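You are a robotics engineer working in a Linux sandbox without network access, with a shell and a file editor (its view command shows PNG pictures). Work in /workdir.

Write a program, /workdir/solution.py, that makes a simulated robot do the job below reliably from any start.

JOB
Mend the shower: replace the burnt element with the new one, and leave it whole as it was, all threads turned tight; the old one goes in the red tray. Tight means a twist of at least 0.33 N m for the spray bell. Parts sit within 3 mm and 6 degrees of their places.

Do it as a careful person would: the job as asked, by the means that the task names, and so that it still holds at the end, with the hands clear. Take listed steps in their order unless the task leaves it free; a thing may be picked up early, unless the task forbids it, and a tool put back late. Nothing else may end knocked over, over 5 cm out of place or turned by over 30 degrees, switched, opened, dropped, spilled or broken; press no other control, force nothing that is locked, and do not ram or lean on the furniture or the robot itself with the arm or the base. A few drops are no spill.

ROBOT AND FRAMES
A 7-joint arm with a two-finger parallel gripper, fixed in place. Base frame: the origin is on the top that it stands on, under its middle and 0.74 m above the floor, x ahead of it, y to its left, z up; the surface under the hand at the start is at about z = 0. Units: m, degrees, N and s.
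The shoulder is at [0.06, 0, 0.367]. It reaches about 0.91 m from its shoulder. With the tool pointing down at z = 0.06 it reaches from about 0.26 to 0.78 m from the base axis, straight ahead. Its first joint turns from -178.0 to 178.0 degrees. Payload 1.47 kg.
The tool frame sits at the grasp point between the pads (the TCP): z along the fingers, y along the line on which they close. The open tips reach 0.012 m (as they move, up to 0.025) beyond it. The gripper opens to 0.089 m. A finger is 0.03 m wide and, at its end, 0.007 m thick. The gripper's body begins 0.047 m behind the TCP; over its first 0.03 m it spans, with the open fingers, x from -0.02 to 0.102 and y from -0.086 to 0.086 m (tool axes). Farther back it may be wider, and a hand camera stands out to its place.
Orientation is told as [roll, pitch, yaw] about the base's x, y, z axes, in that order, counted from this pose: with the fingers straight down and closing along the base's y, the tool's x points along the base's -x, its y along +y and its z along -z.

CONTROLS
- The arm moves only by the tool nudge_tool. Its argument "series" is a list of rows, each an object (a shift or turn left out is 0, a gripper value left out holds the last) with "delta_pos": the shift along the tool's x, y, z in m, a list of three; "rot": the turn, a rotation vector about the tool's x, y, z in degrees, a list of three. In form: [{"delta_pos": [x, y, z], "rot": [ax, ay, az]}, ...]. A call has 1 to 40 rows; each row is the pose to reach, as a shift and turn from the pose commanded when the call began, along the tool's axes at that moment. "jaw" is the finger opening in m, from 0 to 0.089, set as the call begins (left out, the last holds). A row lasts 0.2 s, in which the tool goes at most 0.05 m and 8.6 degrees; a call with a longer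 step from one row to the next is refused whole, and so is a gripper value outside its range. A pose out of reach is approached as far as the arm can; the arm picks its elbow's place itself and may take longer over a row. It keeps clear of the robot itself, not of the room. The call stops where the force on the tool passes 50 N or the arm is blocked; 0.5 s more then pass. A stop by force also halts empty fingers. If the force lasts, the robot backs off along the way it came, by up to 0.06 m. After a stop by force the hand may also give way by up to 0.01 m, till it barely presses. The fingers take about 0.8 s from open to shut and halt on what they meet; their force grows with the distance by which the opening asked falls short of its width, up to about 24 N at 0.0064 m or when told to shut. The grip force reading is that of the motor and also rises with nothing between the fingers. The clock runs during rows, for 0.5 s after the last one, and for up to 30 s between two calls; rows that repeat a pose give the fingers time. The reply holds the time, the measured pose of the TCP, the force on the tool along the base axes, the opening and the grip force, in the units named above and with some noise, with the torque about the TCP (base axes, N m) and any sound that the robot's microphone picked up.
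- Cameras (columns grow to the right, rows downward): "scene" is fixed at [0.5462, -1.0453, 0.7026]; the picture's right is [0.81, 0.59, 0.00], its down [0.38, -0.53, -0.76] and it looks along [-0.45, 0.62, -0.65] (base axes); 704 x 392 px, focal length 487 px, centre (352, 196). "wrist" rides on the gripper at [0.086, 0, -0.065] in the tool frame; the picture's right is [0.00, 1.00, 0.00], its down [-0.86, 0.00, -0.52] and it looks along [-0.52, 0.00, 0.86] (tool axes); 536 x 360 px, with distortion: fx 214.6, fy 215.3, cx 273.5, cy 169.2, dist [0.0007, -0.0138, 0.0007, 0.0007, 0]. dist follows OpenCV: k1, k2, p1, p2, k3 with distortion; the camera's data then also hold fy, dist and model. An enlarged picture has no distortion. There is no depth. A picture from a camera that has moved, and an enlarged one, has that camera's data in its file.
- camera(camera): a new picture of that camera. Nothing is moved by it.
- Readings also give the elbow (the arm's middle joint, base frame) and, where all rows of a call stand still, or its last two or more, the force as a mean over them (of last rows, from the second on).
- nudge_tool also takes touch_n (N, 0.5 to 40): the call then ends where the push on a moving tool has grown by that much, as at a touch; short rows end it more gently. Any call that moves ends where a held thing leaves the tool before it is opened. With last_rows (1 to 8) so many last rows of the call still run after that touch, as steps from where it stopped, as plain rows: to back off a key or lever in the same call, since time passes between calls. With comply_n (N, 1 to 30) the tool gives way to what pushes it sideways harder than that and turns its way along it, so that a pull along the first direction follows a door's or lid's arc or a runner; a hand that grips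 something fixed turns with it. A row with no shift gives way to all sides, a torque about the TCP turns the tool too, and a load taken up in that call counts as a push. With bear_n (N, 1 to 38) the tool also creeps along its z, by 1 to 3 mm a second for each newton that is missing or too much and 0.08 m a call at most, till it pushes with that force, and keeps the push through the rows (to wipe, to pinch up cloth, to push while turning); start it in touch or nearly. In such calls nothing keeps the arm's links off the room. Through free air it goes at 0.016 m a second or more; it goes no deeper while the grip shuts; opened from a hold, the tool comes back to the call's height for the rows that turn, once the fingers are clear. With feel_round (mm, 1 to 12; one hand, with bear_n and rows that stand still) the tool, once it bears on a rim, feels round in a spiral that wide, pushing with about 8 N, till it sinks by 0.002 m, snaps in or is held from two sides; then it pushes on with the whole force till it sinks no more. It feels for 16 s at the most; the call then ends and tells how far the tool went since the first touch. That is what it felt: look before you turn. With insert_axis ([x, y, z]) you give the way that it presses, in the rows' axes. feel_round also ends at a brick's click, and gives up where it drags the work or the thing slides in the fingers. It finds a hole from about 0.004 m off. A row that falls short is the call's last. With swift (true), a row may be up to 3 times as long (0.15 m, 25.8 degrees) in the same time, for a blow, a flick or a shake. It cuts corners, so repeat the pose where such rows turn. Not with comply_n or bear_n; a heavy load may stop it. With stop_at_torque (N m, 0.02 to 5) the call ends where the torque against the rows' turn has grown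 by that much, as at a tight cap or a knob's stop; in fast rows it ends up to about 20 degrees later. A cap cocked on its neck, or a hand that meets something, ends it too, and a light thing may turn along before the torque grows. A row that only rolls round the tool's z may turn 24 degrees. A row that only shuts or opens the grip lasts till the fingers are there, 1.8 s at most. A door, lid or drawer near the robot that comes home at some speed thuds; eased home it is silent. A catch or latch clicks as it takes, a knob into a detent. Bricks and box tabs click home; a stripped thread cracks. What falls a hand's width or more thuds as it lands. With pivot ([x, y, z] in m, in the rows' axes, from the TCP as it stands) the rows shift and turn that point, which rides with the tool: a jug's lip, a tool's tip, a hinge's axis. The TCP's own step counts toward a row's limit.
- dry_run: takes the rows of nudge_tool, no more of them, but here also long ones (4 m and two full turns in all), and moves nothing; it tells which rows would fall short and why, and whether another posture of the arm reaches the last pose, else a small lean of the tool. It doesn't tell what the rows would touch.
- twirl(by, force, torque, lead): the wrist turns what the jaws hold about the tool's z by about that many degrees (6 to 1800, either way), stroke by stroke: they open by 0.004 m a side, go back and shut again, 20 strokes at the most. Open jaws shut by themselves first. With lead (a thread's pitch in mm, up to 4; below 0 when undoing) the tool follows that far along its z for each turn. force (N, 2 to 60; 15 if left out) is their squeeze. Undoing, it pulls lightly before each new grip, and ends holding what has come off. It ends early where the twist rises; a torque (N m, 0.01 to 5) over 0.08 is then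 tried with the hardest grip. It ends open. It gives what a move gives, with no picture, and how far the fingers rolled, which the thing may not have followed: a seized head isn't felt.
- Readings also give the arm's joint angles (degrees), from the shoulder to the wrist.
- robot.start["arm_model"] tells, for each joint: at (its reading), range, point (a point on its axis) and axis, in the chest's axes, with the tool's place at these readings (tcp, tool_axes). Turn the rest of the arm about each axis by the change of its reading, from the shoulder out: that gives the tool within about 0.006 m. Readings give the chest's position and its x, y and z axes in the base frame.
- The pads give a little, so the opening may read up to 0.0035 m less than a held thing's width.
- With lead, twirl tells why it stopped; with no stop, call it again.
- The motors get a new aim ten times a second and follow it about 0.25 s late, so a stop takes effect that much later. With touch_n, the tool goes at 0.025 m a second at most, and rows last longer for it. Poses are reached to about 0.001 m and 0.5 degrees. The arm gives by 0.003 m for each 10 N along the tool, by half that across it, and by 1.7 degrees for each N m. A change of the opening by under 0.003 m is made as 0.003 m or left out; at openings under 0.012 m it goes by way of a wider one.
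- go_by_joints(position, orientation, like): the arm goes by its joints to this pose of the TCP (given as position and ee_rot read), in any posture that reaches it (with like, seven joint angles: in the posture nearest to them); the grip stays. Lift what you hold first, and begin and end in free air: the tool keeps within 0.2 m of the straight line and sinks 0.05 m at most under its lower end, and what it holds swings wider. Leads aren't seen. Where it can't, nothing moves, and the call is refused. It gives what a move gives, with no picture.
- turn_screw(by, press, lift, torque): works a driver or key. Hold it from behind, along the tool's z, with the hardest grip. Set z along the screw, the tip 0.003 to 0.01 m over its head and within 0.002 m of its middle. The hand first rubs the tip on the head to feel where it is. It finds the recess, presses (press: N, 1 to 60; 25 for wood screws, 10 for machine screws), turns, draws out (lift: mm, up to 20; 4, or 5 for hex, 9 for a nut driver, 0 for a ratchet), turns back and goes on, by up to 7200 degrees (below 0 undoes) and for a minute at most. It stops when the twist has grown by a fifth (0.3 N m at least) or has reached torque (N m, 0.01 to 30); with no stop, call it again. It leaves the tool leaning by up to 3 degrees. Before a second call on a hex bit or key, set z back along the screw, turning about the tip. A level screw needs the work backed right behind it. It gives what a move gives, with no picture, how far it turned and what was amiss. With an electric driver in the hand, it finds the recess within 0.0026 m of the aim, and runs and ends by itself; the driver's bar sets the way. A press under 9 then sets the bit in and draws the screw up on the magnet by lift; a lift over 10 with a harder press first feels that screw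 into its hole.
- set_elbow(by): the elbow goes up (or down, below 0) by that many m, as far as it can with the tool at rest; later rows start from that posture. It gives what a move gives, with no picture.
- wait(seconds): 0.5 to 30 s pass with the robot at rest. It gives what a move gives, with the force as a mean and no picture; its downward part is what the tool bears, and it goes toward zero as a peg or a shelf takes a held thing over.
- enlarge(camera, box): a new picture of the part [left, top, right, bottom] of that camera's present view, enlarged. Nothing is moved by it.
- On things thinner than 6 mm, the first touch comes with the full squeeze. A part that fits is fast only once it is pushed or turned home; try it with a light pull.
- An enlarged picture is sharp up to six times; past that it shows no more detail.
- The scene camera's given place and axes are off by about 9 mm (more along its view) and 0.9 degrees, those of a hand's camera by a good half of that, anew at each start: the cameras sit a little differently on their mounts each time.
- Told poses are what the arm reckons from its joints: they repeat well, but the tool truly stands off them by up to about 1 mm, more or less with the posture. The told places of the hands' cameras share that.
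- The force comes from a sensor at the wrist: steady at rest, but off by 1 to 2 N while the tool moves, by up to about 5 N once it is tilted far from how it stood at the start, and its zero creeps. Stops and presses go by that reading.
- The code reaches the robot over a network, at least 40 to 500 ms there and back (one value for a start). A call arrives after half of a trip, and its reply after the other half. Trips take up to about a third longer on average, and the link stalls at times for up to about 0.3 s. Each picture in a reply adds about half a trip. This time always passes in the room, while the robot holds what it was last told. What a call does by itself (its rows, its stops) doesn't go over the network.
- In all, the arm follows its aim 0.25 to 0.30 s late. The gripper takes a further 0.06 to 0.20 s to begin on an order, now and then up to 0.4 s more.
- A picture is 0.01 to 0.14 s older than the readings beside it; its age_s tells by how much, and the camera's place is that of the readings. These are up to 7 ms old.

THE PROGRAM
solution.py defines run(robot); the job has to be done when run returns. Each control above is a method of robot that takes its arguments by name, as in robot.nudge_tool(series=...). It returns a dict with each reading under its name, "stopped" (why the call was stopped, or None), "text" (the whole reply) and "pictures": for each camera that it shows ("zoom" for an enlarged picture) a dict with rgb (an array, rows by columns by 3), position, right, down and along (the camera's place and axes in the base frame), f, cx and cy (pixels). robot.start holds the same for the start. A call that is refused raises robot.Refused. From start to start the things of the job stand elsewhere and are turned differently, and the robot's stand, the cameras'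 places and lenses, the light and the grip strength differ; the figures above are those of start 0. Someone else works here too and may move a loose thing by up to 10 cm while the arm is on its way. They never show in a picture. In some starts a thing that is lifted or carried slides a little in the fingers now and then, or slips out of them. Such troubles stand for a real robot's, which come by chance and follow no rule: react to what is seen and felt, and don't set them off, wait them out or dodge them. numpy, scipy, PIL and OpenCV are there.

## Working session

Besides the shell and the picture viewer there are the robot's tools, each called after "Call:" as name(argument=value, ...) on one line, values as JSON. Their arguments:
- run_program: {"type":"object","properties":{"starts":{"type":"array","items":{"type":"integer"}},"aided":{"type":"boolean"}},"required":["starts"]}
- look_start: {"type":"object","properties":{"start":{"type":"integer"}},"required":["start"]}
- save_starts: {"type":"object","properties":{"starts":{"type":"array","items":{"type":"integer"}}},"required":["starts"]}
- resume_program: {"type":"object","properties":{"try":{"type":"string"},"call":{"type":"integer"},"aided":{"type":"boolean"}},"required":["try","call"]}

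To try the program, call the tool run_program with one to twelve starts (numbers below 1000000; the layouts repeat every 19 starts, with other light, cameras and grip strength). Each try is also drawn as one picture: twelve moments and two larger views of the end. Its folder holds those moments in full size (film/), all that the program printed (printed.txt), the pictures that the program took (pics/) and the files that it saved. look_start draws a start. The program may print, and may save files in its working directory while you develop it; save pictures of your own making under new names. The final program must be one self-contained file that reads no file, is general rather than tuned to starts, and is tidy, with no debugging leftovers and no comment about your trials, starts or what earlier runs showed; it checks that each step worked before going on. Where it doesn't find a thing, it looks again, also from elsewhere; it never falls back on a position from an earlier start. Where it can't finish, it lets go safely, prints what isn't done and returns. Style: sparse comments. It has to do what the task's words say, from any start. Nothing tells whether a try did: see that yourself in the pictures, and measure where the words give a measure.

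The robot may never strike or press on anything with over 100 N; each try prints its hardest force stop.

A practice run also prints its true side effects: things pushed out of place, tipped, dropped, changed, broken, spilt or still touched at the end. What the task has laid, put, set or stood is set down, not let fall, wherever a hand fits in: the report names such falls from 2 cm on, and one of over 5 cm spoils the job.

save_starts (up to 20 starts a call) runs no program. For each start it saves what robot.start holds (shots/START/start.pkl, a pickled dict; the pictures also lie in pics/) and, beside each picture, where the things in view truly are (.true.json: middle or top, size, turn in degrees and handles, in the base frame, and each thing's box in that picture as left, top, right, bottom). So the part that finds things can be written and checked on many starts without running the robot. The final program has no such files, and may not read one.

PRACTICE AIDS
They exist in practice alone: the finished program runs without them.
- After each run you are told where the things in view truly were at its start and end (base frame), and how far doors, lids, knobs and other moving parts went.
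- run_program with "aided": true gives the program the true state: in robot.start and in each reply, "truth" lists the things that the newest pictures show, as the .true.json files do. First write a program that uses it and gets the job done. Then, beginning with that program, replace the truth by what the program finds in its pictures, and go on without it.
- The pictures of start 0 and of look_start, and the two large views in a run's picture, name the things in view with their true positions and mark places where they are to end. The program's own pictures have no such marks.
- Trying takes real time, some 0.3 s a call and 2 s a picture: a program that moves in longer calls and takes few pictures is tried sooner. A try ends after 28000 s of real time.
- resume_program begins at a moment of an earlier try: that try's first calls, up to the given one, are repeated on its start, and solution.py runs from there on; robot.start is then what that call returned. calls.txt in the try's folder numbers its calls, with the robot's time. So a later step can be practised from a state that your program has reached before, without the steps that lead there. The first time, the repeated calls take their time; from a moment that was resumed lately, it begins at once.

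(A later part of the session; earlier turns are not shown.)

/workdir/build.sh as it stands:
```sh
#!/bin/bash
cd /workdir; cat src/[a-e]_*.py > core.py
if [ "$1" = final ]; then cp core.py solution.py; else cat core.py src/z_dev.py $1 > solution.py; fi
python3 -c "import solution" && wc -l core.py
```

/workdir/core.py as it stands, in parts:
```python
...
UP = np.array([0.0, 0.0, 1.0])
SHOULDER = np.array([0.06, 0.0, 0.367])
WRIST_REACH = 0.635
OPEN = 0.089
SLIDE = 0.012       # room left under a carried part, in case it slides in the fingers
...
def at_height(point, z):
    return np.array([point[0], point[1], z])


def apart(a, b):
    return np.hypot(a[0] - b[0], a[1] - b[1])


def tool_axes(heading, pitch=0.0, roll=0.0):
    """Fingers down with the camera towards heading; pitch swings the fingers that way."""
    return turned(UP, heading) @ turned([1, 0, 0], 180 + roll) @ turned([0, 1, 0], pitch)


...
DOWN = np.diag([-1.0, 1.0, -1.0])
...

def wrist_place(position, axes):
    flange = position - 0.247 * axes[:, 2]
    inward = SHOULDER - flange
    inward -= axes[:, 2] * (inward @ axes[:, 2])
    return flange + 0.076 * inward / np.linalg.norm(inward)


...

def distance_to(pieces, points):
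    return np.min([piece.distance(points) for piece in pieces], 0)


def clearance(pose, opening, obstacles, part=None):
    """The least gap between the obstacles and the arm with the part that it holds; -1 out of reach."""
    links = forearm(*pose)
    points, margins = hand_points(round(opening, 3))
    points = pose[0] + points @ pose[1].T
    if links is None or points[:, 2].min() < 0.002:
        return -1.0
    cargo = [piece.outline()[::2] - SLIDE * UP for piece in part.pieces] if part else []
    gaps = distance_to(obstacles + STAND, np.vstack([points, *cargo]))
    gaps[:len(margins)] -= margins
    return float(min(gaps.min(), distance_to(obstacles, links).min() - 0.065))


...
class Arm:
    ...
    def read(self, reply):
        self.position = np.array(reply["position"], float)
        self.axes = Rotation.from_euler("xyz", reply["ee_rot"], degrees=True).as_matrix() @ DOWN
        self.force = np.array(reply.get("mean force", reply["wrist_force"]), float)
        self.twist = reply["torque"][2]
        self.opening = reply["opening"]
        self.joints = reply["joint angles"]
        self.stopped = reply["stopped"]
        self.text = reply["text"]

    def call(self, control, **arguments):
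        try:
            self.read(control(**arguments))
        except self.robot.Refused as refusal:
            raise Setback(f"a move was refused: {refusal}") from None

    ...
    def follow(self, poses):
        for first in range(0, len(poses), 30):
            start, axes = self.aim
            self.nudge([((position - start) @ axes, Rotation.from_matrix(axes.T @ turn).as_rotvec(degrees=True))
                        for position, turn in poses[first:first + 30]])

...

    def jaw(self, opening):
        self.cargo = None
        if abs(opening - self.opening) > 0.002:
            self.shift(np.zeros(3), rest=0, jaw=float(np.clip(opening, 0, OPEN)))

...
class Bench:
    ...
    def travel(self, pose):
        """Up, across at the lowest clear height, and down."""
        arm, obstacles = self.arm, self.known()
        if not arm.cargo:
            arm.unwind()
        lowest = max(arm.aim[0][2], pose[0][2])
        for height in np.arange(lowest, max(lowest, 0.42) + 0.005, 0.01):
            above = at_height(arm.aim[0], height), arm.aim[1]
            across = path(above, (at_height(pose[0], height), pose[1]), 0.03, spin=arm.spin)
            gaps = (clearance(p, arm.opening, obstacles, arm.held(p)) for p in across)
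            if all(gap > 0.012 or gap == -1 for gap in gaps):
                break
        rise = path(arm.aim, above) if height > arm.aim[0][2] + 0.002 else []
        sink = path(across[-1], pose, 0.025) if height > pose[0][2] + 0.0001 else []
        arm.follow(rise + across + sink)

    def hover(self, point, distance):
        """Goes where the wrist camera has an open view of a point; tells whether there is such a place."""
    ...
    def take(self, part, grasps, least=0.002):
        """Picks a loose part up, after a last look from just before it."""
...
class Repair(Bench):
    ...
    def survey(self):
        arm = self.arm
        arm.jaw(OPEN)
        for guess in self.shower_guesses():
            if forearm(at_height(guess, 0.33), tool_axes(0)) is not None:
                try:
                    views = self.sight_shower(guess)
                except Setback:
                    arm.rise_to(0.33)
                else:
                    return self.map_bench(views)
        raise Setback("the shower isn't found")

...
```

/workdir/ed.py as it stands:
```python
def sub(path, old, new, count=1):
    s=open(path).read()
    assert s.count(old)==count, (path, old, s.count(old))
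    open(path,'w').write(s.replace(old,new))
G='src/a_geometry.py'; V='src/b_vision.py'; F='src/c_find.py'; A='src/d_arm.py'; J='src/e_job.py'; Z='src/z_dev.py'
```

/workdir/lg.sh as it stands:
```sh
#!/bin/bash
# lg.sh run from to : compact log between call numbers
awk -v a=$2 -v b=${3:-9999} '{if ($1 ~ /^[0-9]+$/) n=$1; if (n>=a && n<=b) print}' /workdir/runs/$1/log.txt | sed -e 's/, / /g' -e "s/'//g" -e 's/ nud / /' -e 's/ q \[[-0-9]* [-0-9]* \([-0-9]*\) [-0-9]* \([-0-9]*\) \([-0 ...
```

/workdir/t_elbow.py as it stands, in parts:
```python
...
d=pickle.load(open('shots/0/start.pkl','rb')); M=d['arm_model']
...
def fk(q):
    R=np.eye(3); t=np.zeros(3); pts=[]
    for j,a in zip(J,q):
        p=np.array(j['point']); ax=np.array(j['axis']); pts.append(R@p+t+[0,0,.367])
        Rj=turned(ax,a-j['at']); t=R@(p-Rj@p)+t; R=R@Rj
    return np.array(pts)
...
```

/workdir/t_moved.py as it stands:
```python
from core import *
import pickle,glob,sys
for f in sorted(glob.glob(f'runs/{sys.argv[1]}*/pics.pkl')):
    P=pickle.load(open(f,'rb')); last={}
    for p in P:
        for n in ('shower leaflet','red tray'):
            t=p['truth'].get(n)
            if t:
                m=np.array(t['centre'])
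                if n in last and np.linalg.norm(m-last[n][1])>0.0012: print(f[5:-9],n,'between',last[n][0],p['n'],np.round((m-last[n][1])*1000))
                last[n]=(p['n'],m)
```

```bash
cd /workdir && python3 - <<'EOF'
from t_elbow import *
np.set_printoptions(precision=3,suppress=True)
def rows(f):
    for l in open(f):
        m=re.search(r'^(\d+) .*?\[([-\d., ]+)\] \[([-\d., ]+)\] F .* q \[([-\d, ]+)\]',l)
        if m:
            pos=np.array(eval(m[2])); ax=Rotation.from_euler('xyz',eval(m[3]),degrees=True).as_matrix()@DOWN; q=eval(m[4])
            P=fk(q); e=P[3]; w=wrist_place(pos,ax); span=np.linalg.norm(w-SHOULDER); ah=(w-SHOULDER)/span
            up=UP-ah*ah[2]; up/=np.linalg.norm(up); o=e-SHOULDER; o=o-ah*(o@ah)
            yield int(m[1]),pos,q,e,P[5],w,np.degrees(np.arctan2(o@np.cross(ah,up),o@up)),span
last=None
for n,pos,q,e,w,wm,sw,span in rows('runs/016_start12/log.txt'):
    if n<150 and (last is None or abs(sw-last)>5): print(n,pos,q,'elbow',e,'wrist',w,'model',wm,'sw %.0f span %.2f'%(sw,span)); last=sw
EOF
```

```text
1 [ 0.154 -0.405  0.33 ] (-67, -10, -9, 127, -2, 62, 121) elbow [ 0.052 -0.003  0.665] wrist [ 0.138 -0.333  0.577] model [ 0.138 -0.331  0.577] sw 2 span 0.40
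14 [ 0.149 -0.417  0.185] (-43, 6, -34, 136, 6, 38, -4) elbow [ 0.094 -0.072  0.654] wrist [ 0.144 -0.343  0.437] model [ 0.133 -0.343  0.432] sw -4 span 0.36
25 [ 0.149 -0.417  0.155] (-32, 13, -44, 137, 16, 34, 127) elbow [ 0.128 -0.085  0.644] wrist [ 0.156 -0.341  0.404] model [ 0.133 -0.343  0.402] sw -10 span 0.35
29 [ 0.149 -0.417  0.158] (-65, 9, -12, 137, 3, 33, -142) elbow [ 0.091 -0.092  0.648] wrist [ 0.142 -0.344  0.409] model [ 0.133 -0.343  0.405] sw -2 span 0.35
33 [ 0.149 -0.417  0.157] (-31, 13, -45, 137, 16, 34, 127) elbow [ 0.128 -0.084  0.644] wrist [ 0.156 -0.34   0.405] model [ 0.133 -0.342  0.404] sw -11 span 0.35
36 [ 0.149 -0.417  0.16 ] (-64, 8, -13, 137, 3, 33, -142) elbow [ 0.089 -0.087  0.65 ] wrist [ 0.141 -0.343  0.415] model [ 0.133 -0.342  0.407] sw -2 span 0.35
40 [ 0.149 -0.417  0.16 ] (-33, 12, -44, 137, 15, 34, 128) elbow [ 0.122 -0.084  0.646] wrist [ 0.149 -0.342  0.409] model [ 0.133 -0.342  0.407] sw -9 span 0.35
43 [ 0.149 -0.417  0.163] (-63, 8, -14, 137, 3, 34, -142) elbow [ 0.09  -0.087  0.65 ] wrist [ 0.142 -0.343  0.415] model [ 0.133 -0.342  0.409] sw -2 span 0.35
47 [ 0.149 -0.417  0.162] (-33, 11, -43, 137, 14, 34, 129) elbow [ 0.119 -0.081  0.647] wrist [ 0.154 -0.34   0.413] model [ 0.133 -0.343  0.409] sw -9 span 0.35
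50 [ 0.15  -0.417  0.165] (-62, 8, -14, 137, 3, 34, -142) elbow [ 0.092 -0.087  0.65 ] wrist [ 0.148 -0.341  0.415] model [ 0.134 -0.342  0.411] sw -3 span 0.35
54 [ 0.099 -0.641  0.237] (-77, 39, -12, 77, 9, 64, -153) elbow [ 0.1   -0.221  0.562] wrist [ 0.111 -0.564  0.486] model [ 0.095 -0.564  0.484] sw -10 span 0.58
59 [ 0.149 -0.416  0.152] (-65, 9, -11, 138, 3, 32, -142) elbow [ 0.092 -0.092  0.648] wrist [ 0.146 -0.338  0.404] model [ 0.133 -0.341  0.398] sw -2 span 0.35
66 [ 0.149 -0.417  0.116] (-51, 17, -24, 137, 15, 27, -11) elbow [ 0.126 -0.116  0.633] wrist [ 0.158 -0.342  0.367] model [ 0.133 -0.343  0.363] sw -9 span 0.35
69 [ 0.149 -0.417  0.191] (-47, 5, -30, 136, 4, 39, -3) elbow [ 0.089 -0.07   0.655] wrist [ 0.143 -0.343  0.441] model [ 0.133 -0.343  0.438] sw -3 span 0.36
70 [-0.04  -0.44   0.074] (-73, 29, -26, 130, 30, 26, -46) elbow [ 0.092 -0.182  0.6  ] wrist [ 0.01  -0.382  0.324] model [-0.024 -0.367  0.321] sw -16 span 0.38
71 [-0.041 -0.441  0.074] (-74, 63, -30, 75, 9, 93, -27) elbow [ 0.112 -0.278  0.46 ] wrist [ 0.037 -0.578  0.294] model [ 0.017 -0.575  0.287] sw -29 span 0.58
74 [-0.04  -0.44   0.124] (-67, 21, -33, 132, 22, 31, -41) elbow [ 0.091 -0.146  0.625] wrist [ 0.007 -0.375  0.372] model [-0.023 -0.366  0.371] sw -14 span 0.38
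77 [ 0.304 -0.66   0.13 ] (-59, 64, -21, 52, 20, 65, -7) elbow [ 0.191 -0.254  0.451] wrist [ 0.295 -0.582  0.384] model [ 0.278 -0.588  0.377] sw -23 span 0.63
80 [ 0.148 -0.416  0.143] (-44, 13, -33, 137, 13, 31, -10) elbow [ 0.118 -0.096  0.643] wrist [ 0.147 -0.344  0.395] model [ 0.133 -0.342  0.39 ] sw -8 span 0.35
91 [ 0.305 -0.659  0.097] (-59, 67, -21, 51, 22, 63, 0) elbow [ 0.193 -0.257  0.436] wrist [ 0.297 -0.583  0.357] model [ 0.278 -0.588  0.344] sw -24 span 0.63
98 [ 0.149 -0.416  0.125] (-46, 16, -30, 137, 17, 28, -12) elbow [ 0.128 -0.108  0.636] wrist [ 0.153 -0.343  0.377] model [ 0.133 -0.342  0.371] sw -9 span 0.35
104 [ 0.073 -0.497  0.082] (-68, 33, -23, 118, 39, 37, -35) elbow [ 0.116 -0.193  0.586] wrist [ 0.072 -0.439  0.339] model [ 0.036 -0.425  0.328] sw -16 span 0.43
111 [-0.013 -0.476  0.103] (-58, 32, -40, 124, 42, 35, 16) elbow [ 0.132 -0.179  0.594] wrist [ 0.03  -0.413  0.353] model [-0.011 -0.392  0.348] sw -24 span 0.40
117 [ 0.001 -0.53   0.078] (-76, 37, -20, 112, 22, 34, -76) elbow [ 0.095 -0.214  0.571] wrist [ 0.034 -0.462  0.33 ] model [ 0.01  -0.455  0.325] sw -15 span 0.46
124 [-0.071 -0.538  0.058] (-65, 52, -42, 104, 49, 44, 29) elbow [ 0.136 -0.246  0.517] wrist [-0.012 -0.485  0.306] model [-0.053 -0.463  0.305] sw -37 span 0.48
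133 [-0.018 -0.522  0.058] (-18, 85, -60, 117, 33, 23, 80) elbow [ 0.326 -0.134  0.366] wrist [ 0.167 -0.392  0.189] model [ 0.144 -0.397  0.217] sw -75 span 0.43
141 [-0.095 -0.544  0.087] (-103, 63, -24, 66, 48, 90, 27) elbow [-0.024 -0.271  0.457] wrist [-0.204 -0.541  0.324] model [-0.23  -0.519  0.306] sw -26 span 0.60
```

```bash
cd /workdir && cat > t_elbow2.py <<'EOF'
from t_elbow import *
np.set_printoptions(precision=3,suppress=True)
def rows(f):
    for l in open(f):
        m=re.search(r'^(\d+) .*?\[([-\d., ]+)\] \[([-\d., ]+)\] F .* q \[([-\d, ]+)\]',l)
        if m:
            pos=np.array(eval(m[2])); ax=Rotation.from_euler('xyz',eval(m[3]),degrees=True).as_matrix()@DOWN; q=eval(m[4])
            P=fk(q); e=P[3]; w=P[5]; span=np.linalg.norm(w-SHOULDER); ah=(w-SHOULDER)/span
            up=UP-ah*ah[2]; up/=np.linalg.norm(up); o=e-SHOULDER; o=o-ah*(o@ah)
            side=np.degrees(np.arcsin(-ax[:,2]@np.cross(ah,up)))
            yield int(m[1]),np.degrees(np.arctan2(o@np.cross(ah,up),o@up)),side,np.degrees(np.arccos(-ax[2,2])),span,np.linalg.norm(w-wrist_place(pos,ax)),np.linalg.norm(o),q
if __name__=='__main__':
  for f in sorted(glob.glob(f'runs/{sys.argv[1]}_start*/log.txt')):
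    R=list(rows(f)); out=[]
    for a,b in zip(R,R[1:]):
        if abs(a[2]-b[2])>25: out.append('%.0f/%.0f>%.0f/%.0f(%.2f,%.0f)'%(a[2],a[1],b[2],b[1],b[4],b[5]*1000))
    print(f[5:-8],*out[:6])
EOF
python3 t_elbow2.py '01[57]'
```

```text
015_start1 0/-12>54/8(0.49,60) 53/9>-28/-30(0.62,14) -28/-29>-0/-21(0.52,35)
015_start10 -12/-19>29/49(0.51,25) 28/48>0/16(0.48,27) 0/16>-49/0(0.57,49) -49/0>38/37(0.51,6) 37/36>-0/21(0.48,37)
015_start12 0/-30>54/-17(0.43,74) 53/-15>-26/-46(0.56,19) -25/-45>0/-35(0.45,46)
015_start13 0/-9>49/14(0.58,29) 49/14>-39/-24(0.53,13) -38/-24>-0/-18(0.50,33)
015_start14 -0/-18>-48/-45(0.62,7) -50/-46>39/0(0.58,33) 39/0>-0/-7(0.55,21) -0/5>47/52(0.63,8) 48/53>-37/9(0.61,31) -36/8>0/10(0.58,9)
015_start15 -0/-25>55/-14(0.43,72) 54/-11>-27/-43(0.54,19) -26/-42>0/-32(0.44,48)
015_start16 0/-1>54/21(0.42,65) 55/18>-0/0(0.44,13) -0/0>55/16(0.39,65) 54/17>-25/-19(0.53,9)
015_start17 0/-7>55/14(0.46,55) 54/15>-28/-26(0.60,9) -27/-25>0/-18(0.49,26)
015_start18 -0/-21>-47/-49(0.61,12) -49/-50>40/-5(0.57,42) 39/-6>0/-10(0.53,25)
015_start2 0/-9>47/9(0.56,39) 49/9>-38/-27(0.49,11) -37/-26>0/-18(0.47,30)
015_start3 0/-23>49/2(0.60,38) 50/3>-39/-37(0.54,10) -38/-36>-0/-30(0.52,37)
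015_start5 -0/-17>55/-22(0.41,72) 53/-20>-25/-51(0.54,25)
017_start0 -0/-9>48/25(0.61,16) 49/25>-39/-17(0.56,26) -39/-17>0/-13(0.53,25) 0/-16>50/12(0.60,33) 51/13>-38/-27(0.57,14) -37/-26>-0/-20(0.53,33)
017_start1 0/-13>54/7(0.48,64) 53/8>-28/-31(0.62,8) -27/-31>0/-22(0.51,36) 0/-33>53/-9(0.48,65) 52/-7>-27/-44(0.63,12) -26/-37>-0/-23(0.52,30)
017_start11 0/-28>54/-15(0.43,71) 54/-14>-0/-21(0.44,38) 0/-20>54/-14(0.42,68) 54/-13>-27/-44(0.55,13) -26/-43>-0/-34(0.44,50)
017_start13 -0/-17>54/-6(0.46,71) 55/-6>-0/-17(0.47,28) 0/-27>54/-13(0.44,77) 53/-11>-26/-43(0.56,19) -26/-42>-0/-31(0.45,44) 0/-30>52/-19(0.46,74)
017_start16 -0/2>55/23(0.40,53) 54/24>-28/-16(0.52,14) -26/-15>0/-8(0.41,19) -0/-16>-44/-53(0.51,8) -46/-53>36/-10(0.48,48) 36/-12>-0/-9(0.43,19)
017_start2 0/-8>47/8(0.56,32) 50/9>-38/-27(0.50,12) -38/-27>-0/-19(0.47,31) -0/-31>50/-8(0.55,54) 51/-6>-37/-44(0.52,11) -36/-43>-0/-35(0.48,48)
017_start3 0/-27>54/-15(0.42,70) 54/-13>-26/-44(0.55,24) -26/-44>-0/-34(0.44,48)
017_start4 -0/-26>54/-12(0.44,76) 53/-10>-26/-43(0.57,19) -26/-43>-0/-32(0.46,44) 0/-21>-52/-62(0.36,44) -51/-62>26/-17(0.54,50)
017_start5 0/-10>55/12(0.39,86) 55/12>0/-5(0.47,20) -0/-11>55/0(0.42,68) 53/2>-26/-30(0.55,14) -0/-12>53/-6(0.54,57) 55/-5>-42/-38(0.48,4)
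017_start6 -0/-20>54/-9(0.42,71) 54/-7>-27/-40(0.55,15) -26/-39>-0/-28(0.44,40)
017_start7 0/-1>54/17(0.42,63) 53/18>-27/-22(0.55,13) -26/-21>0/-13(0.44,27) -6/-16>28/21(0.46,17) 28/20>0/3(0.43,12) 0/3>48/30(0.55,22)
017_start9 0/6>-48/-21(0.60,22) -50/-23>39/20(0.55,23) 38/19>-0/9(0.52,11)/workdir/t_elbow2.py:11: RuntimeWarning: invalid value encountered in arccos
  yield int(m[1]),np.degrees(np.arctan2(o@np.cross(ah,up),o@up)),side,np.degrees(np.arccos(-ax[2,2])),span,np.linalg.norm(w-wrist_place(pos,ax)),np.linalg.norm(o),q
```

```bash
cd /workdir && cat > t_elbow3.py <<'EOF'
from t_elbow import *
def elbow_place(wrist, axes):
    span = np.linalg.norm(wrist - SHOULDER); ahead = (wrist - SHOULDER) / span
    above = UP - ahead * ahead[2]; above /= np.linalg.norm(above)
    side = np.cross(ahead, above)
    above = above - K * side * (side @ axes[:, 2]); above /= np.linalg.norm(above)
    along = (span ** 2 + 0.298 ** 2 - 0.351 ** 2) / (2 * span)
    return SHOULDER + ahead * along + above * np.sqrt(max(0.298 ** 2 - along ** 2, 0))
def joints(position, axes, n):
    flange = position - 0.247 * axes[:, 2]; elbow = SHOULDER
    for _ in range(n):
        inward = elbow - flange; inward = inward - axes[:, 2] * (inward @ axes[:, 2])
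        wrist = flange + 0.076 * inward / np.linalg.norm(inward)
        elbow = elbow_place(wrist, axes)
    return wrist, elbow
D=[]
for f in sorted(glob.glob(f'runs/01[57]_start*/log.txt')):
    for l in open(f):
        m=re.search(r'^(\d+) .*?\[([-\d., ]+)\] \[([-\d., ]+)\] F .* q \[([-\d, ]+)\]',l)
        if m:
            pos=np.array(eval(m[2])); ax=Rotation.from_euler('xyz',eval(m[3]),degrees=True).as_matrix()@DOWN; q=eval(m[4])
            if ax[2,2]>-0.9: P=fk(np.array(q)+0.5*np.sign(q)); D.append((pos,ax,P[5],P[3]))
print(len(D))
for n,K in ((1,0),(2,0),(3,0),(2,.3),(2,.5),(3,.5),(3,.8)):
    E=np.array([[np.linalg.norm(a-b) for a,b in zip(joints(p,x,n),(w,e))]+[np.linalg.norm(joints(p,x,n)[0]-SHOULDER)-np.linalg.norm(w-SHOULDER)] for p,x,w,e in D])*1000
    print(n,K,'wrist',np.percentile(E[:,0],[50,90,100]).round(),'elbow',np.percentile(E[:,1],[50,90,100]).round(),'span',np.percentile(E[:,2],[0,50,100]).round())
EOF
python3 t_elbow3.py
```

```text
455
1 0 wrist [26. 65. 90.] elbow [ 67. 133. 302.] span [-54.  -5.   1.]
2 0 wrist [15. 28. 92.] elbow [ 63. 141. 318.] span [-30.  -2.  29.]
3 0 wrist [15. 29. 91.] elbow [ 63. 141. 318.] span [-29.  -1.  32.]
2 0.3 wrist [18. 27. 89.] elbow [ 61. 127. 267.] span [-36.  -3.  26.]
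2 0.5 wrist [20. 29. 86.] elbow [ 63. 156. 233.] span [-40.  -3.  23.]
3 0.5 wrist [19. 28. 87.] elbow [ 63. 155. 233.] span [-35.  -3.  30.]
3 0.8 wrist [21. 34. 82.] elbow [ 74. 198. 248.] span [-42.  -4.  28.]
```

```bash
cd /workdir && python3 - <<'EOF'
from ed import *
s=open(A).read()
a=s.index('def wrist_place('); b=s.index('def distance_to(')
s=s[:a]+'''def wrist_place(position, axes, towards=SHOULDER):
    flange = position - 0.247 * axes[:, 2]
    inward = towards - flange
    inward -= axes[:, 2] * (inward @ axes[:, 2])
    return flange + 0.076 * inward / np.linalg.norm(inward)


def elbow_place(wrist):
    """The highest place that the elbow can take."""
    span = np.linalg.norm(wrist - SHOULDER)
    ahead = (wrist - SHOULDER) / span
    above = UP - ahead * ahead[2]
    along = min((span ** 2 + UPPER_ARM ** 2 - FOREARM ** 2) / (2 * span), UPPER_ARM)
    return SHOULDER + ahead * along + above / np.linalg.norm(above) * np.sqrt(UPPER_ARM ** 2 - along ** 2)


def in_reach(position, axes):
    span = np.linalg.norm(wrist_place(position, axes) - SHOULDER)
    return 0.22 < span < WRIST_REACH and apart(position, SHOULDER) > 0.24


def drawn_in(position, axes):
    """The pose itself, or the nearest one that doesn't overstretch the arm."""
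    stretch = wrist_place(position, axes) - SHOULDER
    return position - stretch * max(1 - (WRIST_REACH - 0.001) / np.linalg.norm(stretch), 0), axes


def forearm(position, axes):
    """Points from the wrist joint to the elbow."""
    wrist = wrist_place(position, axes, elbow_place(wrist_place(position, axes)))
    return np.linspace(wrist, elbow_place(wrist), 8)


'''+s[b:]
open(A,'w').write(s)
sub(A,'''    links = forearm(*pose)
    points, margins''','''    points, margins''')
sub(A,"if links is None or points","if not in_reach(*pose) or points")
sub(A,"distance_to(obstacles, links).min()","distance_to(obstacles, forearm(*pose)).min()")
sub(G,"WRIST_REACH = 0.635\n","UPPER_ARM, FOREARM, WRIST_REACH = 0.298, 0.351, 0.635\n")
sub(J,"if forearm(at_height(guess, 0.33), tool_axes(0)) is not None:","if in_reach(at_height(guess, 0.33), DOWN):")
sub(A,'''        self.joints = reply["joint angles"]
''','''        self.joints, self.elbow = reply["joint angles"], reply["elbow"]
''')
sub(A,'''    def jaw(self, opening):''','''    def raise_elbow(self):
        """The elbow drifts sideways with the hand's turns; this keeps it over the things on the table."""
        sag = forearm(*self.aim)[-1, 2] - self.elbow[2]
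        if sag > 0.015 and self.aim[1][2, 2] < -0.98:
            self.call(self.robot.set_elbow, by=float(sag))

    def jaw(self, opening):''')
sub(J,'''        arm.follow(rise + across + sink)
''','''        arm.follow(rise + across + sink)
        arm.raise_elbow()
''')
EOF
./build.sh
```

```text
1493 core.py
```

Call:
run_program(starts=[10,12,21,22,24,32], aided=true)

```text
start 10: the program ran to its end; ended at 376 s after 199 calls; force stops 0; side effects: none; picture: runs/019_start10/film.png
truly, at the start (base frame, m): new element middle [0.526, 0.347, 0.015], turned 17.0 degrees; spray bell middle [0.573, 0.276, 0.105], turned -135.0 degrees; scrap tray top [0.401, 0.106, 0.004], turned 164.0 degrees
truly, at the end (base frame, m): heating chamber cover middle [0.5, 0.481, 0.028], turned -135.0 degrees; new element middle [0.573, 0.276, 0.086], turned 48.0 degrees; spray bell middle [0.361, 0.34, 0.043], turned -91.0 degrees; burnt element middle [0.403, 0.106, 0.028], turned -135.0 degrees; scrap tray top [0.401, 0.106, 0.004], turned 164.0 degrees; red tray middle [0.401, 0.106, 0.011], turned 164.0 degrees; shower leaflet middle [0.704, 0.048, 0.133], turned -143.0 degrees
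[268s c131] SETBACK in upright the arm didn't get where it was sent: out of reach 
[272s c134] SETBACK in set_down the arm didn't get where it was sent: out of reach 
[280s c137] SETBACK in let_go the arm didn't get where it was sent: out of reach 
[281s c138] SETBACK in hover the arm didn't get where it was sent: out of reach 
[282s c139] SETBACK in free_hand the arm didn't get where it was sent: out of reach 
[283s c140] SETBACK in hover the arm didn't get where it was sent: out of reach 
[284s c141] SETBACK in free_hand the arm didn't get where it was sent: out of reach 
[285s c142] SETBACK in hover the arm didn't get where it was sent: out of reach 
[286s c143] SETBACK in free_hand the arm didn't get where it was sent: out of reach 
[364s c188] SETBACK in hover the arm didn't get where it was sent: out of reach 
[365s c189] SETBACK in free_hand the arm didn't get where it was sent: out of reach 
[366s c190] SETBACK in hover the arm didn't get where it was sent: out of reach 
[367s c191] SETBACK in free_hand the arm didn't get where it was sent: out of reach 
[368s c192] SETBACK in hover the arm didn't get where it was sent: out of reach 
[369s c193] SETBACK in free_hand the arm didn't get where it was sent: out of reach 
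[370s c194] SETBACK in hover the arm didn't get where it was sent: out of reach 
[372s c195] SETBACK in free_hand the arm didn't get where it was sent: out of reach 
[373s c196] SETBACK in hover the arm didn't get where it was sent: out of reach 
[374s c197] SETBACK in free_hand the arm didn't get where it was sent: out of reach 
Stopped: the arm didn't get where it was sent: out of reach. Not done: put the cover back, screw the spray bell on tight.
[376s c199] SETBACK in free_hand the arm didn't get where it was sent: out of reach

start 12: the program ran to its end; ended at 346 s after 208 calls; force stops 0; side effects: none; picture: runs/019_start12/film.png
truly, at the start (base frame, m): new element middle [0.084, -0.481, 0.015], turned -85.0 degrees; spray bell middle [0.149, -0.417, 0.105], turned -45.0 degrees; scrap tray top [0.304, -0.66, 0.004], turned -71.0 degrees; shower leaflet middle [0.33, -0.315, 0.133], turned -46.0 degrees
truly, at the end (base frame, m): heating chamber cover middle [0.149, -0.417, 0.09], turned -45.0 degrees; spray bell middle [0.118, -0.734, 0.043], turned -8.0 degrees; burnt element middle [0.304, -0.66, 0.028], turned -45.0 degrees; scrap tray top [0.304, -0.66, 0.004], turned -71.0 degrees; red tray middle [0.304, -0.66, 0.011], turned -71.0 degrees
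[329s c190] SETBACK in take the hand can't get at the spray bell 
[332s c194] SETBACK in take the hand can't get at the spray bell 
[336s c198] SETBACK in take the hand can't get at the spray bell 
[339s c202] SETBACK in take the hand can't get at the spray bell 
[343s c206] SETBACK in take the hand can't get at the spray bell 
Stopped: the hand can't get at the spray bell. Not done: screw the spray bell on tight.

start 21: the program ran to its end; ended at 570 s after 296 calls; force stops 0; side effects: none; picture: runs/019_start21/film.png
truly, at the start (base frame, m): new element middle [0.186, -0.478, 0.015], turned 25.0 degrees; spray bell middle [0.219, -0.346, 0.105], turned -45.0 degrees; scrap tray top [0.392, -0.617, 0.004], turned -42.0 degrees; shower leaflet middle [0.423, -0.109, 0.133], turned -52.0 degrees
truly, at the end (base frame, m): spray bell middle [0.219, -0.346, 0.106], turned 156.0 degrees; burnt element middle [0.392, -0.617, 0.028], turned -45.0 degrees; scrap tray top [0.392, -0.617, 0.004], turned -42.0 degrees; shower leaflet middle [0.427, -0.102, 0.133], turned -50.0 degrees; red tray middle [0.392, -0.617, 0.011], turned -42.0 degrees
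[102s c54] SETBACK in set_down the spray bell slipped out of the fingers <spray bell [ 420.5 -420.1  187.7] t0 h0>
The shower is mended.

start 22: the program ran to its end; ended at 516 s after 248 calls; force stops 0; side effects: none; picture: runs/019_start22/film.png
truly, at the start (base frame, m): new element middle [0.4, -0.458, 0.015], turned -123.0 degrees; spray bell middle [0.29, -0.346, 0.105], turned -45.0 degrees; scrap tray top [0.468, -0.585, 0.004], turned -14.0 degrees; shower leaflet middle [0.413, -0.154, 0.133], turned -53.0 degrees; red tray middle [0.468, -0.585, 0.011], turned -14.0 degrees
truly, at the end (base frame, m): spray bell middle [0.29, -0.346, 0.106], turned -142.0 degrees; burnt element middle [0.468, -0.586, 0.028], turned -45.0 degrees; scrap tray top [0.468, -0.585, 0.004], turned -14.0 degrees; shower leaflet middle [0.413, -0.154, 0.133], turned -53.0 degrees; red tray middle [0.468, -0.585, 0.011], turned -14.0 degrees
The shower is mended.

start 24: the program ran to its end; ended at 568 s after 257 calls; force stops 0; side effects: none; picture: runs/019_start24/film.png
truly, at the start (base frame, m): new element middle [0.365, -0.444, 0.015], turned 33.0 degrees; spray bell middle [0.219, -0.417, 0.105], turned -45.0 degrees; scrap tray top [0.25, -0.668, 0.004], turned 6.0 degrees; shower leaflet middle [0.418, -0.216, 0.133], turned -49.0 degrees
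truly, at the end (base frame, m): spray bell middle [0.219, -0.417, 0.106], turned -128.0 degrees; burnt element middle [0.25, -0.668, 0.028], turned -45.0 degrees; scrap tray top [0.25, -0.668, 0.004], turned 6.0 degrees; shower leaflet middle [0.418, -0.215, 0.133], turned -49.0 degrees; red tray middle [0.25, -0.668, 0.011], turned 6.0 degrees
[286s c130] SETBACK in set_down the place for the new element isn't as it was seen 
The shower is mended.

start 32: the program ran to its end; ended at 578 s after 250 calls; force stops 0; side effects: none; picture: runs/019_start32/film.png
truly, at the start (base frame, m): new element middle [0.302, -0.571, 0.015], turned 149.0 degrees; spray bell middle [0.184, -0.382, 0.105], turned -45.0 degrees; scrap tray top [0.403, -0.628, 0.004], turned -37.0 degrees; shower leaflet middle [0.439, -0.289, 0.133], turned -44.0 degrees
truly, at the end (base frame, m): spray bell middle [0.184, -0.382, 0.106], turned -134.0 degrees; burnt element middle [0.406, -0.63, 0.028], turned -42.0 degrees; scrap tray top [0.403, -0.628, 0.004], turned -37.0 degrees; shower leaflet middle [0.439, -0.289, 0.133], turned -44.0 degrees; red tray middle [0.403, -0.628, 0.011], turned -37.0 degrees
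The shower is mended.
```

```bash
cd /workdir && W=330 ./lg.sh 019_start10 100 139 | grep -v "fit_part\|enlarge\|inspect\|find\|hover T" | sed 's/ q \[/ Q[/'; grep -n "^[0-9]* [0-9.]* set" runs/019_start10/log.txt | cut -c1-250
```

```text
<< set_down <burnt element [402.2 105.   28. ] t0 h0>
<< into_tray <burnt element [402.2 105.   28. ] t0 h0>
>> element_in
>> read_contact
101 210.9 11  [0.5733 0.2755 0.1253] [0.0 0.0 -151.9] F [0.0 0.2 -0.3] T 0.01 o 0.0421 q 7,-6,42,4 
<< blade_heading 41.2500
<< read_contact 45.0000
>> fetch new element .
>> take_off new element
<< take_off False
>> upright new element
>> hover [0.5271 0.3481 0.024 ] 0.1300
103 213.2 5  [0.5271 0.3482 0.1539] [0.0 0.2 -143.4] F [-0.4 0.2 -0.3] T 0.01 o 0.0421 q 10,-8,46,5 
104 214.8 1 {jaw: 0.089} [0.5274 0.3478 0.1539] [0.0 0.2 -143.5] F [-0.31 0.23 -0.33] T 0.01 o 0.0883 q 10,-8,46,5 
>> take <new element [526.3 346.7  14.9] t96 h16> .
107 219.7 10  [0.4661 0.3286 0.0755] [0.1 30.1 -163.3] F [-0.5 0.4 -0.5] T -0.04 o 0.0883 q -44,-43,-17,78 
>> close_on <new element [526.3 346.2  14.9] t96 h15> <grasp w0.032 o0.041 c2.08 spin-23 lean30>
109 221.6 1 {jaw: 0.041} [0.466 0.3284 0.0754] [0.1 30.1 -163.3] F [-0.4 0.46 -0.47] T -0.04 o 0.0416 q -44,-43,-17,78 
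110 222.7 2  [0.4742 0.3326 0.0598] [0.1 30.0 -164.9] F [-0.6 0.4 -0.5] T -0.04 o 0.0412 q -42,-41,-17,79 
111 225.7 11 {touch_n: 6} [0.4892 0.3359 0.0322] [0.1 30.1 -164.8] F [-0.5 0.6 -0.4] T -0.05 o 0.0412 q -39,-40,-18,79 
112 227.1 1 {jaw: 0.0} [0.4892 0.3363 0.0333] [0.1 30.1 -164.8] F [-0.59 0.56 -0.33] T -0.04 o 0.032 q -39,-40,-18,79 
113 228.7 4  [0.4888 0.3355 0.0625] [0.1 30.0 -164.9] F [-0.4 0.5 -0.9] T -0.04 o 0.032 q -39,-42,-15,78 
<< take <grasp w0.032 o0.041 c2.08 spin-23 lean30>
>> lay_out
>> set_down ([0.2441 0.3149 0.0333],.)
114 236.1 20  [0.2442 0.3146 0.0625] [-0.1 30.1 114.6] F [-0.5 0.3 -1.0] T 0.04 o 0.032 q -20,-14,44,149 
115 239.2 14 {touch_n: 3.0} [0.2441 0.3153 0.0327] [-0.1 30.1 114.6] F [-0.4 0.1 -1.1] T 0.04 o 0.032 q -19,-13,40,149 S 12: touch; the commanded pose now lies on the rows line as far along as the tool got
>> let_go
116 240.3 1 {jaw: 0.05} [0.244 0.3153 0.0328] [-0.1 30.1 114.6] F [-0.5 0.09 -0.72] T 0.04 o 0.0497 q -19,-13,40,149 
117 242.3 6  [0.2333 0.3378 0.076] [-0.1 30.1 114.6] F [-0.5 0.4 -0.7] T 0.03 o 0.0497 q -19,-13,48,149 
<< set_down <new element [260.5 280.   14.9] t96 h-65>
<< lay_out <new element [260.5 280.   14.9] t96 h-65>
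>> hover [0.2605 0.28   0.024 ] 0.1300
119 245.7 10  [0.2606 0.2799 0.1545] [-0.4 -0.1 144.3] F [-0.6 0.3 -0.4] T 0.01 o 0.0499 q -26,-3,28,92 
120 247.1 1 {jaw: 0.089} [0.2606 0.2799 0.1545] [0.1 0.1 144.2] F [-0.61 0.3 -0.48] T 0.01 o 0.0888 q -26,-3,29,93 
>> take <new element [260.4 280.5  14.9] t96 h-65> . 0.0100
123 254.1 26  [0.2883 0.2226 0.0591] [0.2 54.7 -64.5] F [0.7 0.8 -0.3] T 0.12 o 0.0888 q -127,-4,19,-119 
>> close_on <new element [259.9 281.5  14.9] t96 h-65> <grasp w0.0245 o0.044 c0.00 spin64 lean55>
125 256.1 1 {jaw: 0.0445} [0.2886 0.2224 0.059] [0.2 54.7 -64.5] F [0.08 0.58 -0.2] T 0.04 o 0.0439 q -127,-4,19,-119 
126 257.2 2  [0.2813 0.2371 0.0484] [0.2 54.7 -64.5] F [0.3 0.6 -0.1] T 0.05 o 0.0439 q -129,-4,15,-119 
127 260.1 11 {touch_n: 6} [0.2698 0.2604 0.0302] [0.2 54.7 -64.5] F [0.4 0.6 -0.2] T 0.06 o 0.0439 q -131,-4,9,-118 
128 261.5 1 {jaw: 0.0} [0.27 0.2603 0.03] [0.2 54.7 -64.5] F [0.32 0.52 -0.1] T 0.06 o 0.0248 q -131,-4,9,-118 
129 263.1 4  [0.2696 0.2596 0.0603] [0.2 54.7 -64.5] F [-0.2 0.7 -0.7] T 0.01 o 0.0248 q -126,-4,11,-116 
<< take <grasp w0.0245 o0.044 c0.00 spin64 lean55>
130 264.4 3  [0.2701 0.2599 0.08] [0.2 54.7 -64.5] F [0.2 0.5 -0.8] T 0.04 o 0.0248 q -122,-3,13,-114 
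131 268.0 13  [0.2561 0.2911 0.0857] [0.5 -32.8 -65.0] F [-0.9 0.5 -1.1] T 0.06 o 0.0248 q -92,-92,124,8  out of reach approached as far as the arm can: row 12 (row 12: joint 1 at its end (1 is at the shoulder); short by 0.003 m and 8.0 degrees)
## SETBACK in upright the arm didnt get where it was sent: out of reach 
>> free_hand
>> holds_fast
132 269.4 3  [0.2557 0.2907 0.0898] [0.2 -32.8 -64.8] F [-0.79 0.19 -0.74] T 0.06 o 0.0248 q -92,-91,124,8 
<< holds_fast False
133 270.9 4  [0.2561 0.2901 0.1196] [0.2 -32.8 -64.8] F [-0.6 0.4 -0.8] T 0.04 o 0.0248 q -90,-85,122,8 
>> park
>> set_down ([0.3738 0.4926 0.0501],.)
134 271.9 9  [0.256 0.2901 0.1195] [0.2 -32.8 -64.8] F [-0.6 0.3 -0.8] T 0.04 o 0.0248 q -90,-85,122,8  out of reach approached as far as the arm can: row 1 (row 1: joint 1 at its end (1 is at the shoulder); short by 0.029 m and 0.0 degrees)
## SETBACK in set_down the arm didnt get where it was sent: out of reach 
135 277.9 40 {touch_n: 3.0} [0.2562 0.2904 0.0482] [0.2 -32.8 -64.8] F [-0.9 0.1 0.3] T 0.04 o 0.0248 q -98,-96,120,8 S 26: touch; the commanded pose now lies on the rows line as far along as the tool got
>> let_go
136 279.2 1 {jaw: 0.0428} [0.2562 0.2904 0.0481] [0.2 -32.8 -64.7] F [-0.66 0.27 -0.38] T 0.05 o 0.0423 q -98,-96,120,8 
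137 280.4 6  [0.253 0.2955 0.0578] [0.1 -32.7 -64.8] F [-0.8 0.3 -0.5] T 0.05 o 0.0423 q -90,-105,135,5  out of reach approached as far as the arm can: row 2 (row 2: joint 1 at its end (1 is at the shoulder); short by 0.009 m and 0.0 degrees)
## SETBACK in let_go the arm didnt get where it was sent: out of reach 
>> element_in
>> fetch new element .
>> take_off new element
<< take_off False
>> upright new element
>> hover [0.2623 0.2777 0.024 ] 0.1300
138 281.4 13  [0.2531 0.2948 0.0668] [0.1 -32.6 -64.7] F [-0.4 0.4 -0.4] T 0.02 o 0.0423 q -87,-107,139,5  out of reach approached as far as the arm can: row 1 (row 1: joint 1 2 at its end (1 is at the shoulder); short by 0.023 m and 0.0 degrees)
## SETBACK in hover the arm didnt get where it was sent: out of reach 
>> free_hand
139 282.3 3  [0.2534 0.2947 0.0678] [0.2 -32.7 -64.7] F [-0.6 0.3 -0.3] T 0.05 o 0.0423 q -89,-103,135,6  out of reach approached as far as the arm can: row 1 (row 1: joint 1 at its end (1 is at the shoulder); short by 0.019 m and 0.0 degrees)
## SETBACK in free_hand the arm didnt get where it was sent: out of reach 
>> element_in
>> fetch new element .
>> take_off new element
<< take_off False
>> upright new element
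>> hover [0.2623 0.2777 0.024 ] 0.1300
59:24 45.1 set 0 {'by': 0.02305360624594044} [0.5738, 0.2752, 0.1856] [-0.2, -0.1, 68.4] F [0.2, -0.3, 0.0] T 0.0 o 0.0 q [47, 32, -22, 99, 15, 51, 130] 
347:145 292.1 set 0 {'by': 0.3142469968081214} [0.2619, 0.2779, 0.154] [-0.2, 0.0, -126.1] F [-0.5, 0.1, -0.3] T 0.01 o 0.0423 q [121, -9, -70, 154, -18, 30, 13] 
379:157 312.1 set 0 {'by': 0.0433468783979003} [0.5731, 0.2757, 0.1532] [-0.2, -0.2, -134.8] F [-0.5, 0.0, -0.6] T 0.02 o 0.0244 q [175, -41, -140, 98, -32, 52, 3]  out of reach, approached as far as the arm can: row 1
394:166 330.4 set 0 {'by': 0.04837610916633572} [0.5742, 0.2766, 0.1523] [-0.1, -0.4, -134.2] F [-0.3, 0.2, -0.2] T 0.01 o 0.0421 q [174, -42, -139, 97, -33, 53, 3]  out of reach, approached as far as the arm can: row 1
416:185 358.6 set 0 {'by': 0.047767999351348345} [0.5743, 0.2764, 0.1413] [-0.1, -0.4, -134.2] F [-0.3, 0.1, 0.1] T 0.01 o 0.0 q [172, -45, -136, 97, -37, 53, 5]  out of reach, approached as far as the arm can: row 1
```

```bash
cd /workdir && python3 t_moved.py 019; grep -h leant runs/019*/log.txt | cut -c1-250;  W=230 ./lg.sh 019_start21 52 66 | grep -v "fit_part\|enlarge\|hover T"; echo; W=230 ./lg.sh 019_start24 120 136 | grep -v "fit_part\|enlarge\|hover T"; grep -h "^[0-9]* [0-9.]* set" runs/019_start{12,22,24,32}/log.txt | cut -c1-170 | head -20; python3 t_elbow.py 019
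```

```text
019_start21 shower leaflet between 219 231 [4. 7. 0.]
228 425.7 nud 18 {'touch_n': 3.0} [0.4383, -0.3945, 0.0907] [-0.5, -47.3, -139.2] F [-0.1, 0.5, 1.3] T 0.04 o 0.0528 q [-24, 48, -7, 93, -43, 64, -42] S 16: touch; the commanded pose now lies on the row's line, as far along as the tool got the wrist 
52 98.0 6  [0.2195 -0.3466 0.1805] [0.1 0.0 -105.3] F [-0.1 0.1 -0.8] T 0.0 o 0.052 q -29,-1,35,-138 
53 99.9 6  [0.2189 -0.3466 0.2366] [0.1 0.0 -105.3] F [-0.2 0.1 -0.9] T 0.0 o 0.052 q -23,-5,46,-135 
<< take_off True
>> park
>> set_down ([ 0.42   -0.42    0.0919],.)
54 102.4 9  [0.4205 -0.4201 0.2366] [0.0 0.0 -105.3] F [0.0 0.0 -0.1] T 0.0 o 0.0381 q -16,7,54,-129 S 9: the held thing left the tool heard: thud
## SETBACK in set_down the spray bell slipped out of the fingers <spray bell [ 420.5 -420.1  187.7] t0 h0>
>> free_hand
55 103.7 3  [0.4199 -0.4199 0.2768] [0.0 0.0 -105.3] F [-0.2 0.2 -0.3] T -0.01 o 0.0 q -16,6,60,-128 
>> set_aside spray bell
>> take_off spray bell
<< take_off False
>> find spray bell
>> hover [ 0.4205 -0.4201  0.043 ] 0.1300
56 108.3 19  [0.4202 -0.4199 0.2331] [-0.1 0.2 130.6] F [-0.3 -0.1 -0.1] T 0.0 o 0.0 q -31,15,54,-10 
57 110.2 1 {jaw: 0.089} [0.4201 -0.4198 0.2329] [-0.1 0.1 130.6] F [-0.34 -0.07 -0.04] T 0.0 o 0.0883 q -31,15,54,-10 
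>> hover [ 0.4205 -0.4201  0.043 ] 0.2800
59 112.8 5  [0.4204 -0.4196 0.3234] [-0.1 0.2 130.6] F [-0.48 0.24 0.28] T 0.0 o 0.0883 q -33,11,67,-7 
>> hover [ 0.5507 -0.5719  0.    ] 0.2800
61 116.2 9  [0.5033 -0.5163 0.271] [0.0 15.0 130.7] F [-0.2 0.2 -0.1] T 0.0 o 0.0888 q -30,23,49,-13 
>> inspect <spray bell [ 736.3 -539.6   39.6] t109 h-63>
<< inspect <spray bell [ 718.1 -518.2   39.6] t109 h156>
<< find <spray bell [ 718.1 -518.2   39.6] t109 h156>
>> set_aside cover
>> take_off cover
>> catch cover
>> feel_top cover 0.0060
>> touch_top cover 0.0060
64 122.1 18  [0.2191 -0.3466 0.1514] [0.0 0.0 114.7] F [-0.3 0.0 -0.1] T 0.0 o 0.0888 q -45,6,29,-4 
65 123.8 1 {jaw: 0.0} [0.2192 -0.3465 0.1513] [0.0 0.1 114.8] F [-0.3 0.05 -0.05] T 0.0 o 0.0 q -45,6,29,-4 
66 125.5 5 {touch_n: 3.0} [0.2192 -0.3468 0.1423] [0.0 0.1 114.7] F [-0.5 -0.1 0.5] T 0.0 o 0.0 q -43,9,28,-7 S 5: touch; the commanded pose now lies on the rows line as far along as the tool got
<< touch_top -0.0001

120 268.7 24  [0.3446 -0.5383 0.0583] [0.1 54.7 -145.4] F [0.1 0.4 0.0] T -0.04 o 0.0888 q 34,15,71,-123 
>> inspect <new element [ 398.1 -502.3   14.9] t96 h-146>
<< inspect <new element [ 398.1 -501.8   14.9] t96 h-146>
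>> close_on <new element [ 398.1 -501.8   14.9] t96 h-146> <grasp w0.0245 o0.044 c0.00 spin93 lean55>
122 271.2 1 {jaw: 0.0445} [0.3446 -0.5382 0.0585] [0.1 54.7 -145.5] F [0.26 0.26 -0.2] T -0.01 o 0.0448 q 34,15,71,-122 
123 272.5 2  [0.3572 -0.5302 0.0482] [0.1 54.7 -145.5] F [0.1 0.5 -0.1] T -0.05 o 0.0448 q 34,15,69,-123 
124 275.6 11 {touch_n: 6} [0.3785 -0.5148 0.0294] [0.0 54.8 -145.5] F [0.0 0.2 -0.2] T -0.02 o 0.0448 q 35,16,65,-123 
125 277.1 1 {jaw: 0.0} [0.3783 -0.5151 0.0297] [0.1 54.7 -145.5] F [0.07 0.07 -0.14] T -0.02 o 0.0248 q 35,16,65,-123 
126 278.8 4  [0.378 -0.5146 0.0602] [0.1 54.7 -145.5] F [0.3 0.2 -0.7] T 0.0 o 0.0248 q 37,15,65,-121 
<< take <grasp w0.0245 o0.044 c0.00 spin93 lean55>
127 280.3 3  [0.3782 -0.5141 0.0801] [0.0 54.7 -145.5] F [0.3 0.5 -1.0] T -0.03 o 0.0248 q 37,15,65,-120 
128 283.9 13  [0.4087 -0.4948 0.0864] [-0.1 -40.6 -145.6] F [-0.6 0.0 0.8] T 0.03 o 0.0248 q -10,-35,60,-53 
>> set_down ([ 0.409  -0.4943  0.046 ],.)
129 285.2 2  [0.4085 -0.4946 0.0859] [-0.2 -40.6 -145.5] F [-0.34 0.07 -0.02] T 0.07 o 0.0248 q -10,-35,60,-53 
130 286.5 18 {touch_n: 3.0} [0.409 -0.4944 0.0848] [-0.2 -40.5 -145.5] F [-0.4 0.4 0.2] T 0.06 o 0.0248 q -10,-35,60,-53 S 2: touch; the commanded pose now lies on the rows line as far along as the tool got
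## SETBACK in set_down the place for the new element isnt as it was seen 
>> free_hand
>> holds_fast
131 288.0 3  [0.4088 -0.4947 0.0886] [-0.2 -40.6 -145.5] F [-0.13 0.55 -0.21] T 0.04 o 0.0248 q -10,-35,60,-53 
<< holds_fast False
132 289.7 4  [0.408 -0.4941 0.1188] [-0.2 -40.6 -145.5] F [0.0 0.6 -0.3] T 0.05 o 0.0248 q -10,-35,62,-55 
>> park
>> set_down ([ 0.314  -0.5304  0.0463],.)
133 291.7 5  [0.3131 -0.5308 0.1189] [-0.2 -40.6 -145.6] F [0.0 0.4 -0.3] T 0.03 o 0.0248 q -14,-40,51,-56 
134 298.0 29 {touch_n: 3.0} [0.3136 -0.5308 0.0461] [-0.2 -40.6 -145.5] F [0.0 0.2 0.6] T 0.03 o 0.0248 q -15,-40,46,-52 S 27: touch; the commanded pose now lies on the rows line as far along as the tool got
>> let_go
135 299.5 1 {jaw: 0.0428} [0.3136 -0.5308 0.046] [-0.2 -40.6 -145.5] F [-0.03 0.19 0.14] T 0.01 o 0.0424 q -15,-40,46,-52 
136 301.6 6  [0.3405 -0.5113 0.0844] [-0.1 -40.6 -145.5] F [0.0 0.6 0.1] T 0.05 o 0.0424 q -13,-39,51,-53 
>> inspect <new element [ 300. -540.   24.] t0 h-89>
115 209.7 set 0 {'by': 0.01794185817277172} [0.1012, -0.561, 0.1547] [0.2, 0.1, 49.1] F [0.3, -0.5, 0.3] T 0.0 o 0.0425 q [-68, 31, -19, 105, 13, 45, 36] 
111 232.8 set 0 {'by': 0.02858389231625702} [-0.0072, -0.4945, 0.0586] [0.1, -0.2, -36.8] F [-0.1, 0.0, -0.5] T 0.01 o 0.0248 q [-83, 34, -13, 120, 17, 26, 106] 
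111 248.8 set 0 {'by': 0.021745471681105633} [0.3921, -0.5049, 0.0587] [-0.1, -0.1, 34.5] F [-0.1, 0.2, -0.2] T 0.0 o 0.0248 q [-46, 49, -12, 92, 14, 39, 79] 
111 257.4 set 0 {'by': 0.02790184327859002} [0.1885, -0.6187, 0.0589] [-0.1, 0.0, 11.0] F [-0.1, -0.2, 0.2] T 0.0 o 0.0249 q [-64, 54, -17, 83, 20, 45, 79] 
019_start10 swivel max 112 at c138 p50 22 start -4 end 75 min z 0.25 q1 -2..175
019_start12 swivel max -30 at c110 p50 9 start 2 end -18 min z 0.41 q1 -123..-30
019_start21 swivel max 34 at c224 p50 3 start 2 end 8 min z 0.38 q1 -128..-17
019_start22 swivel max -30 at c110 p50 4 start 0 end 4 min z 0.43 q1 -141..-9
019_start24 swivel max 34 at c126 p50 6 start 1 end 1 min z 0.39 q1 -98..-23
019_start32 swivel max -41 at c126 p50 2 start 3 end 3 min z 0.36 q1 -98..-24
```

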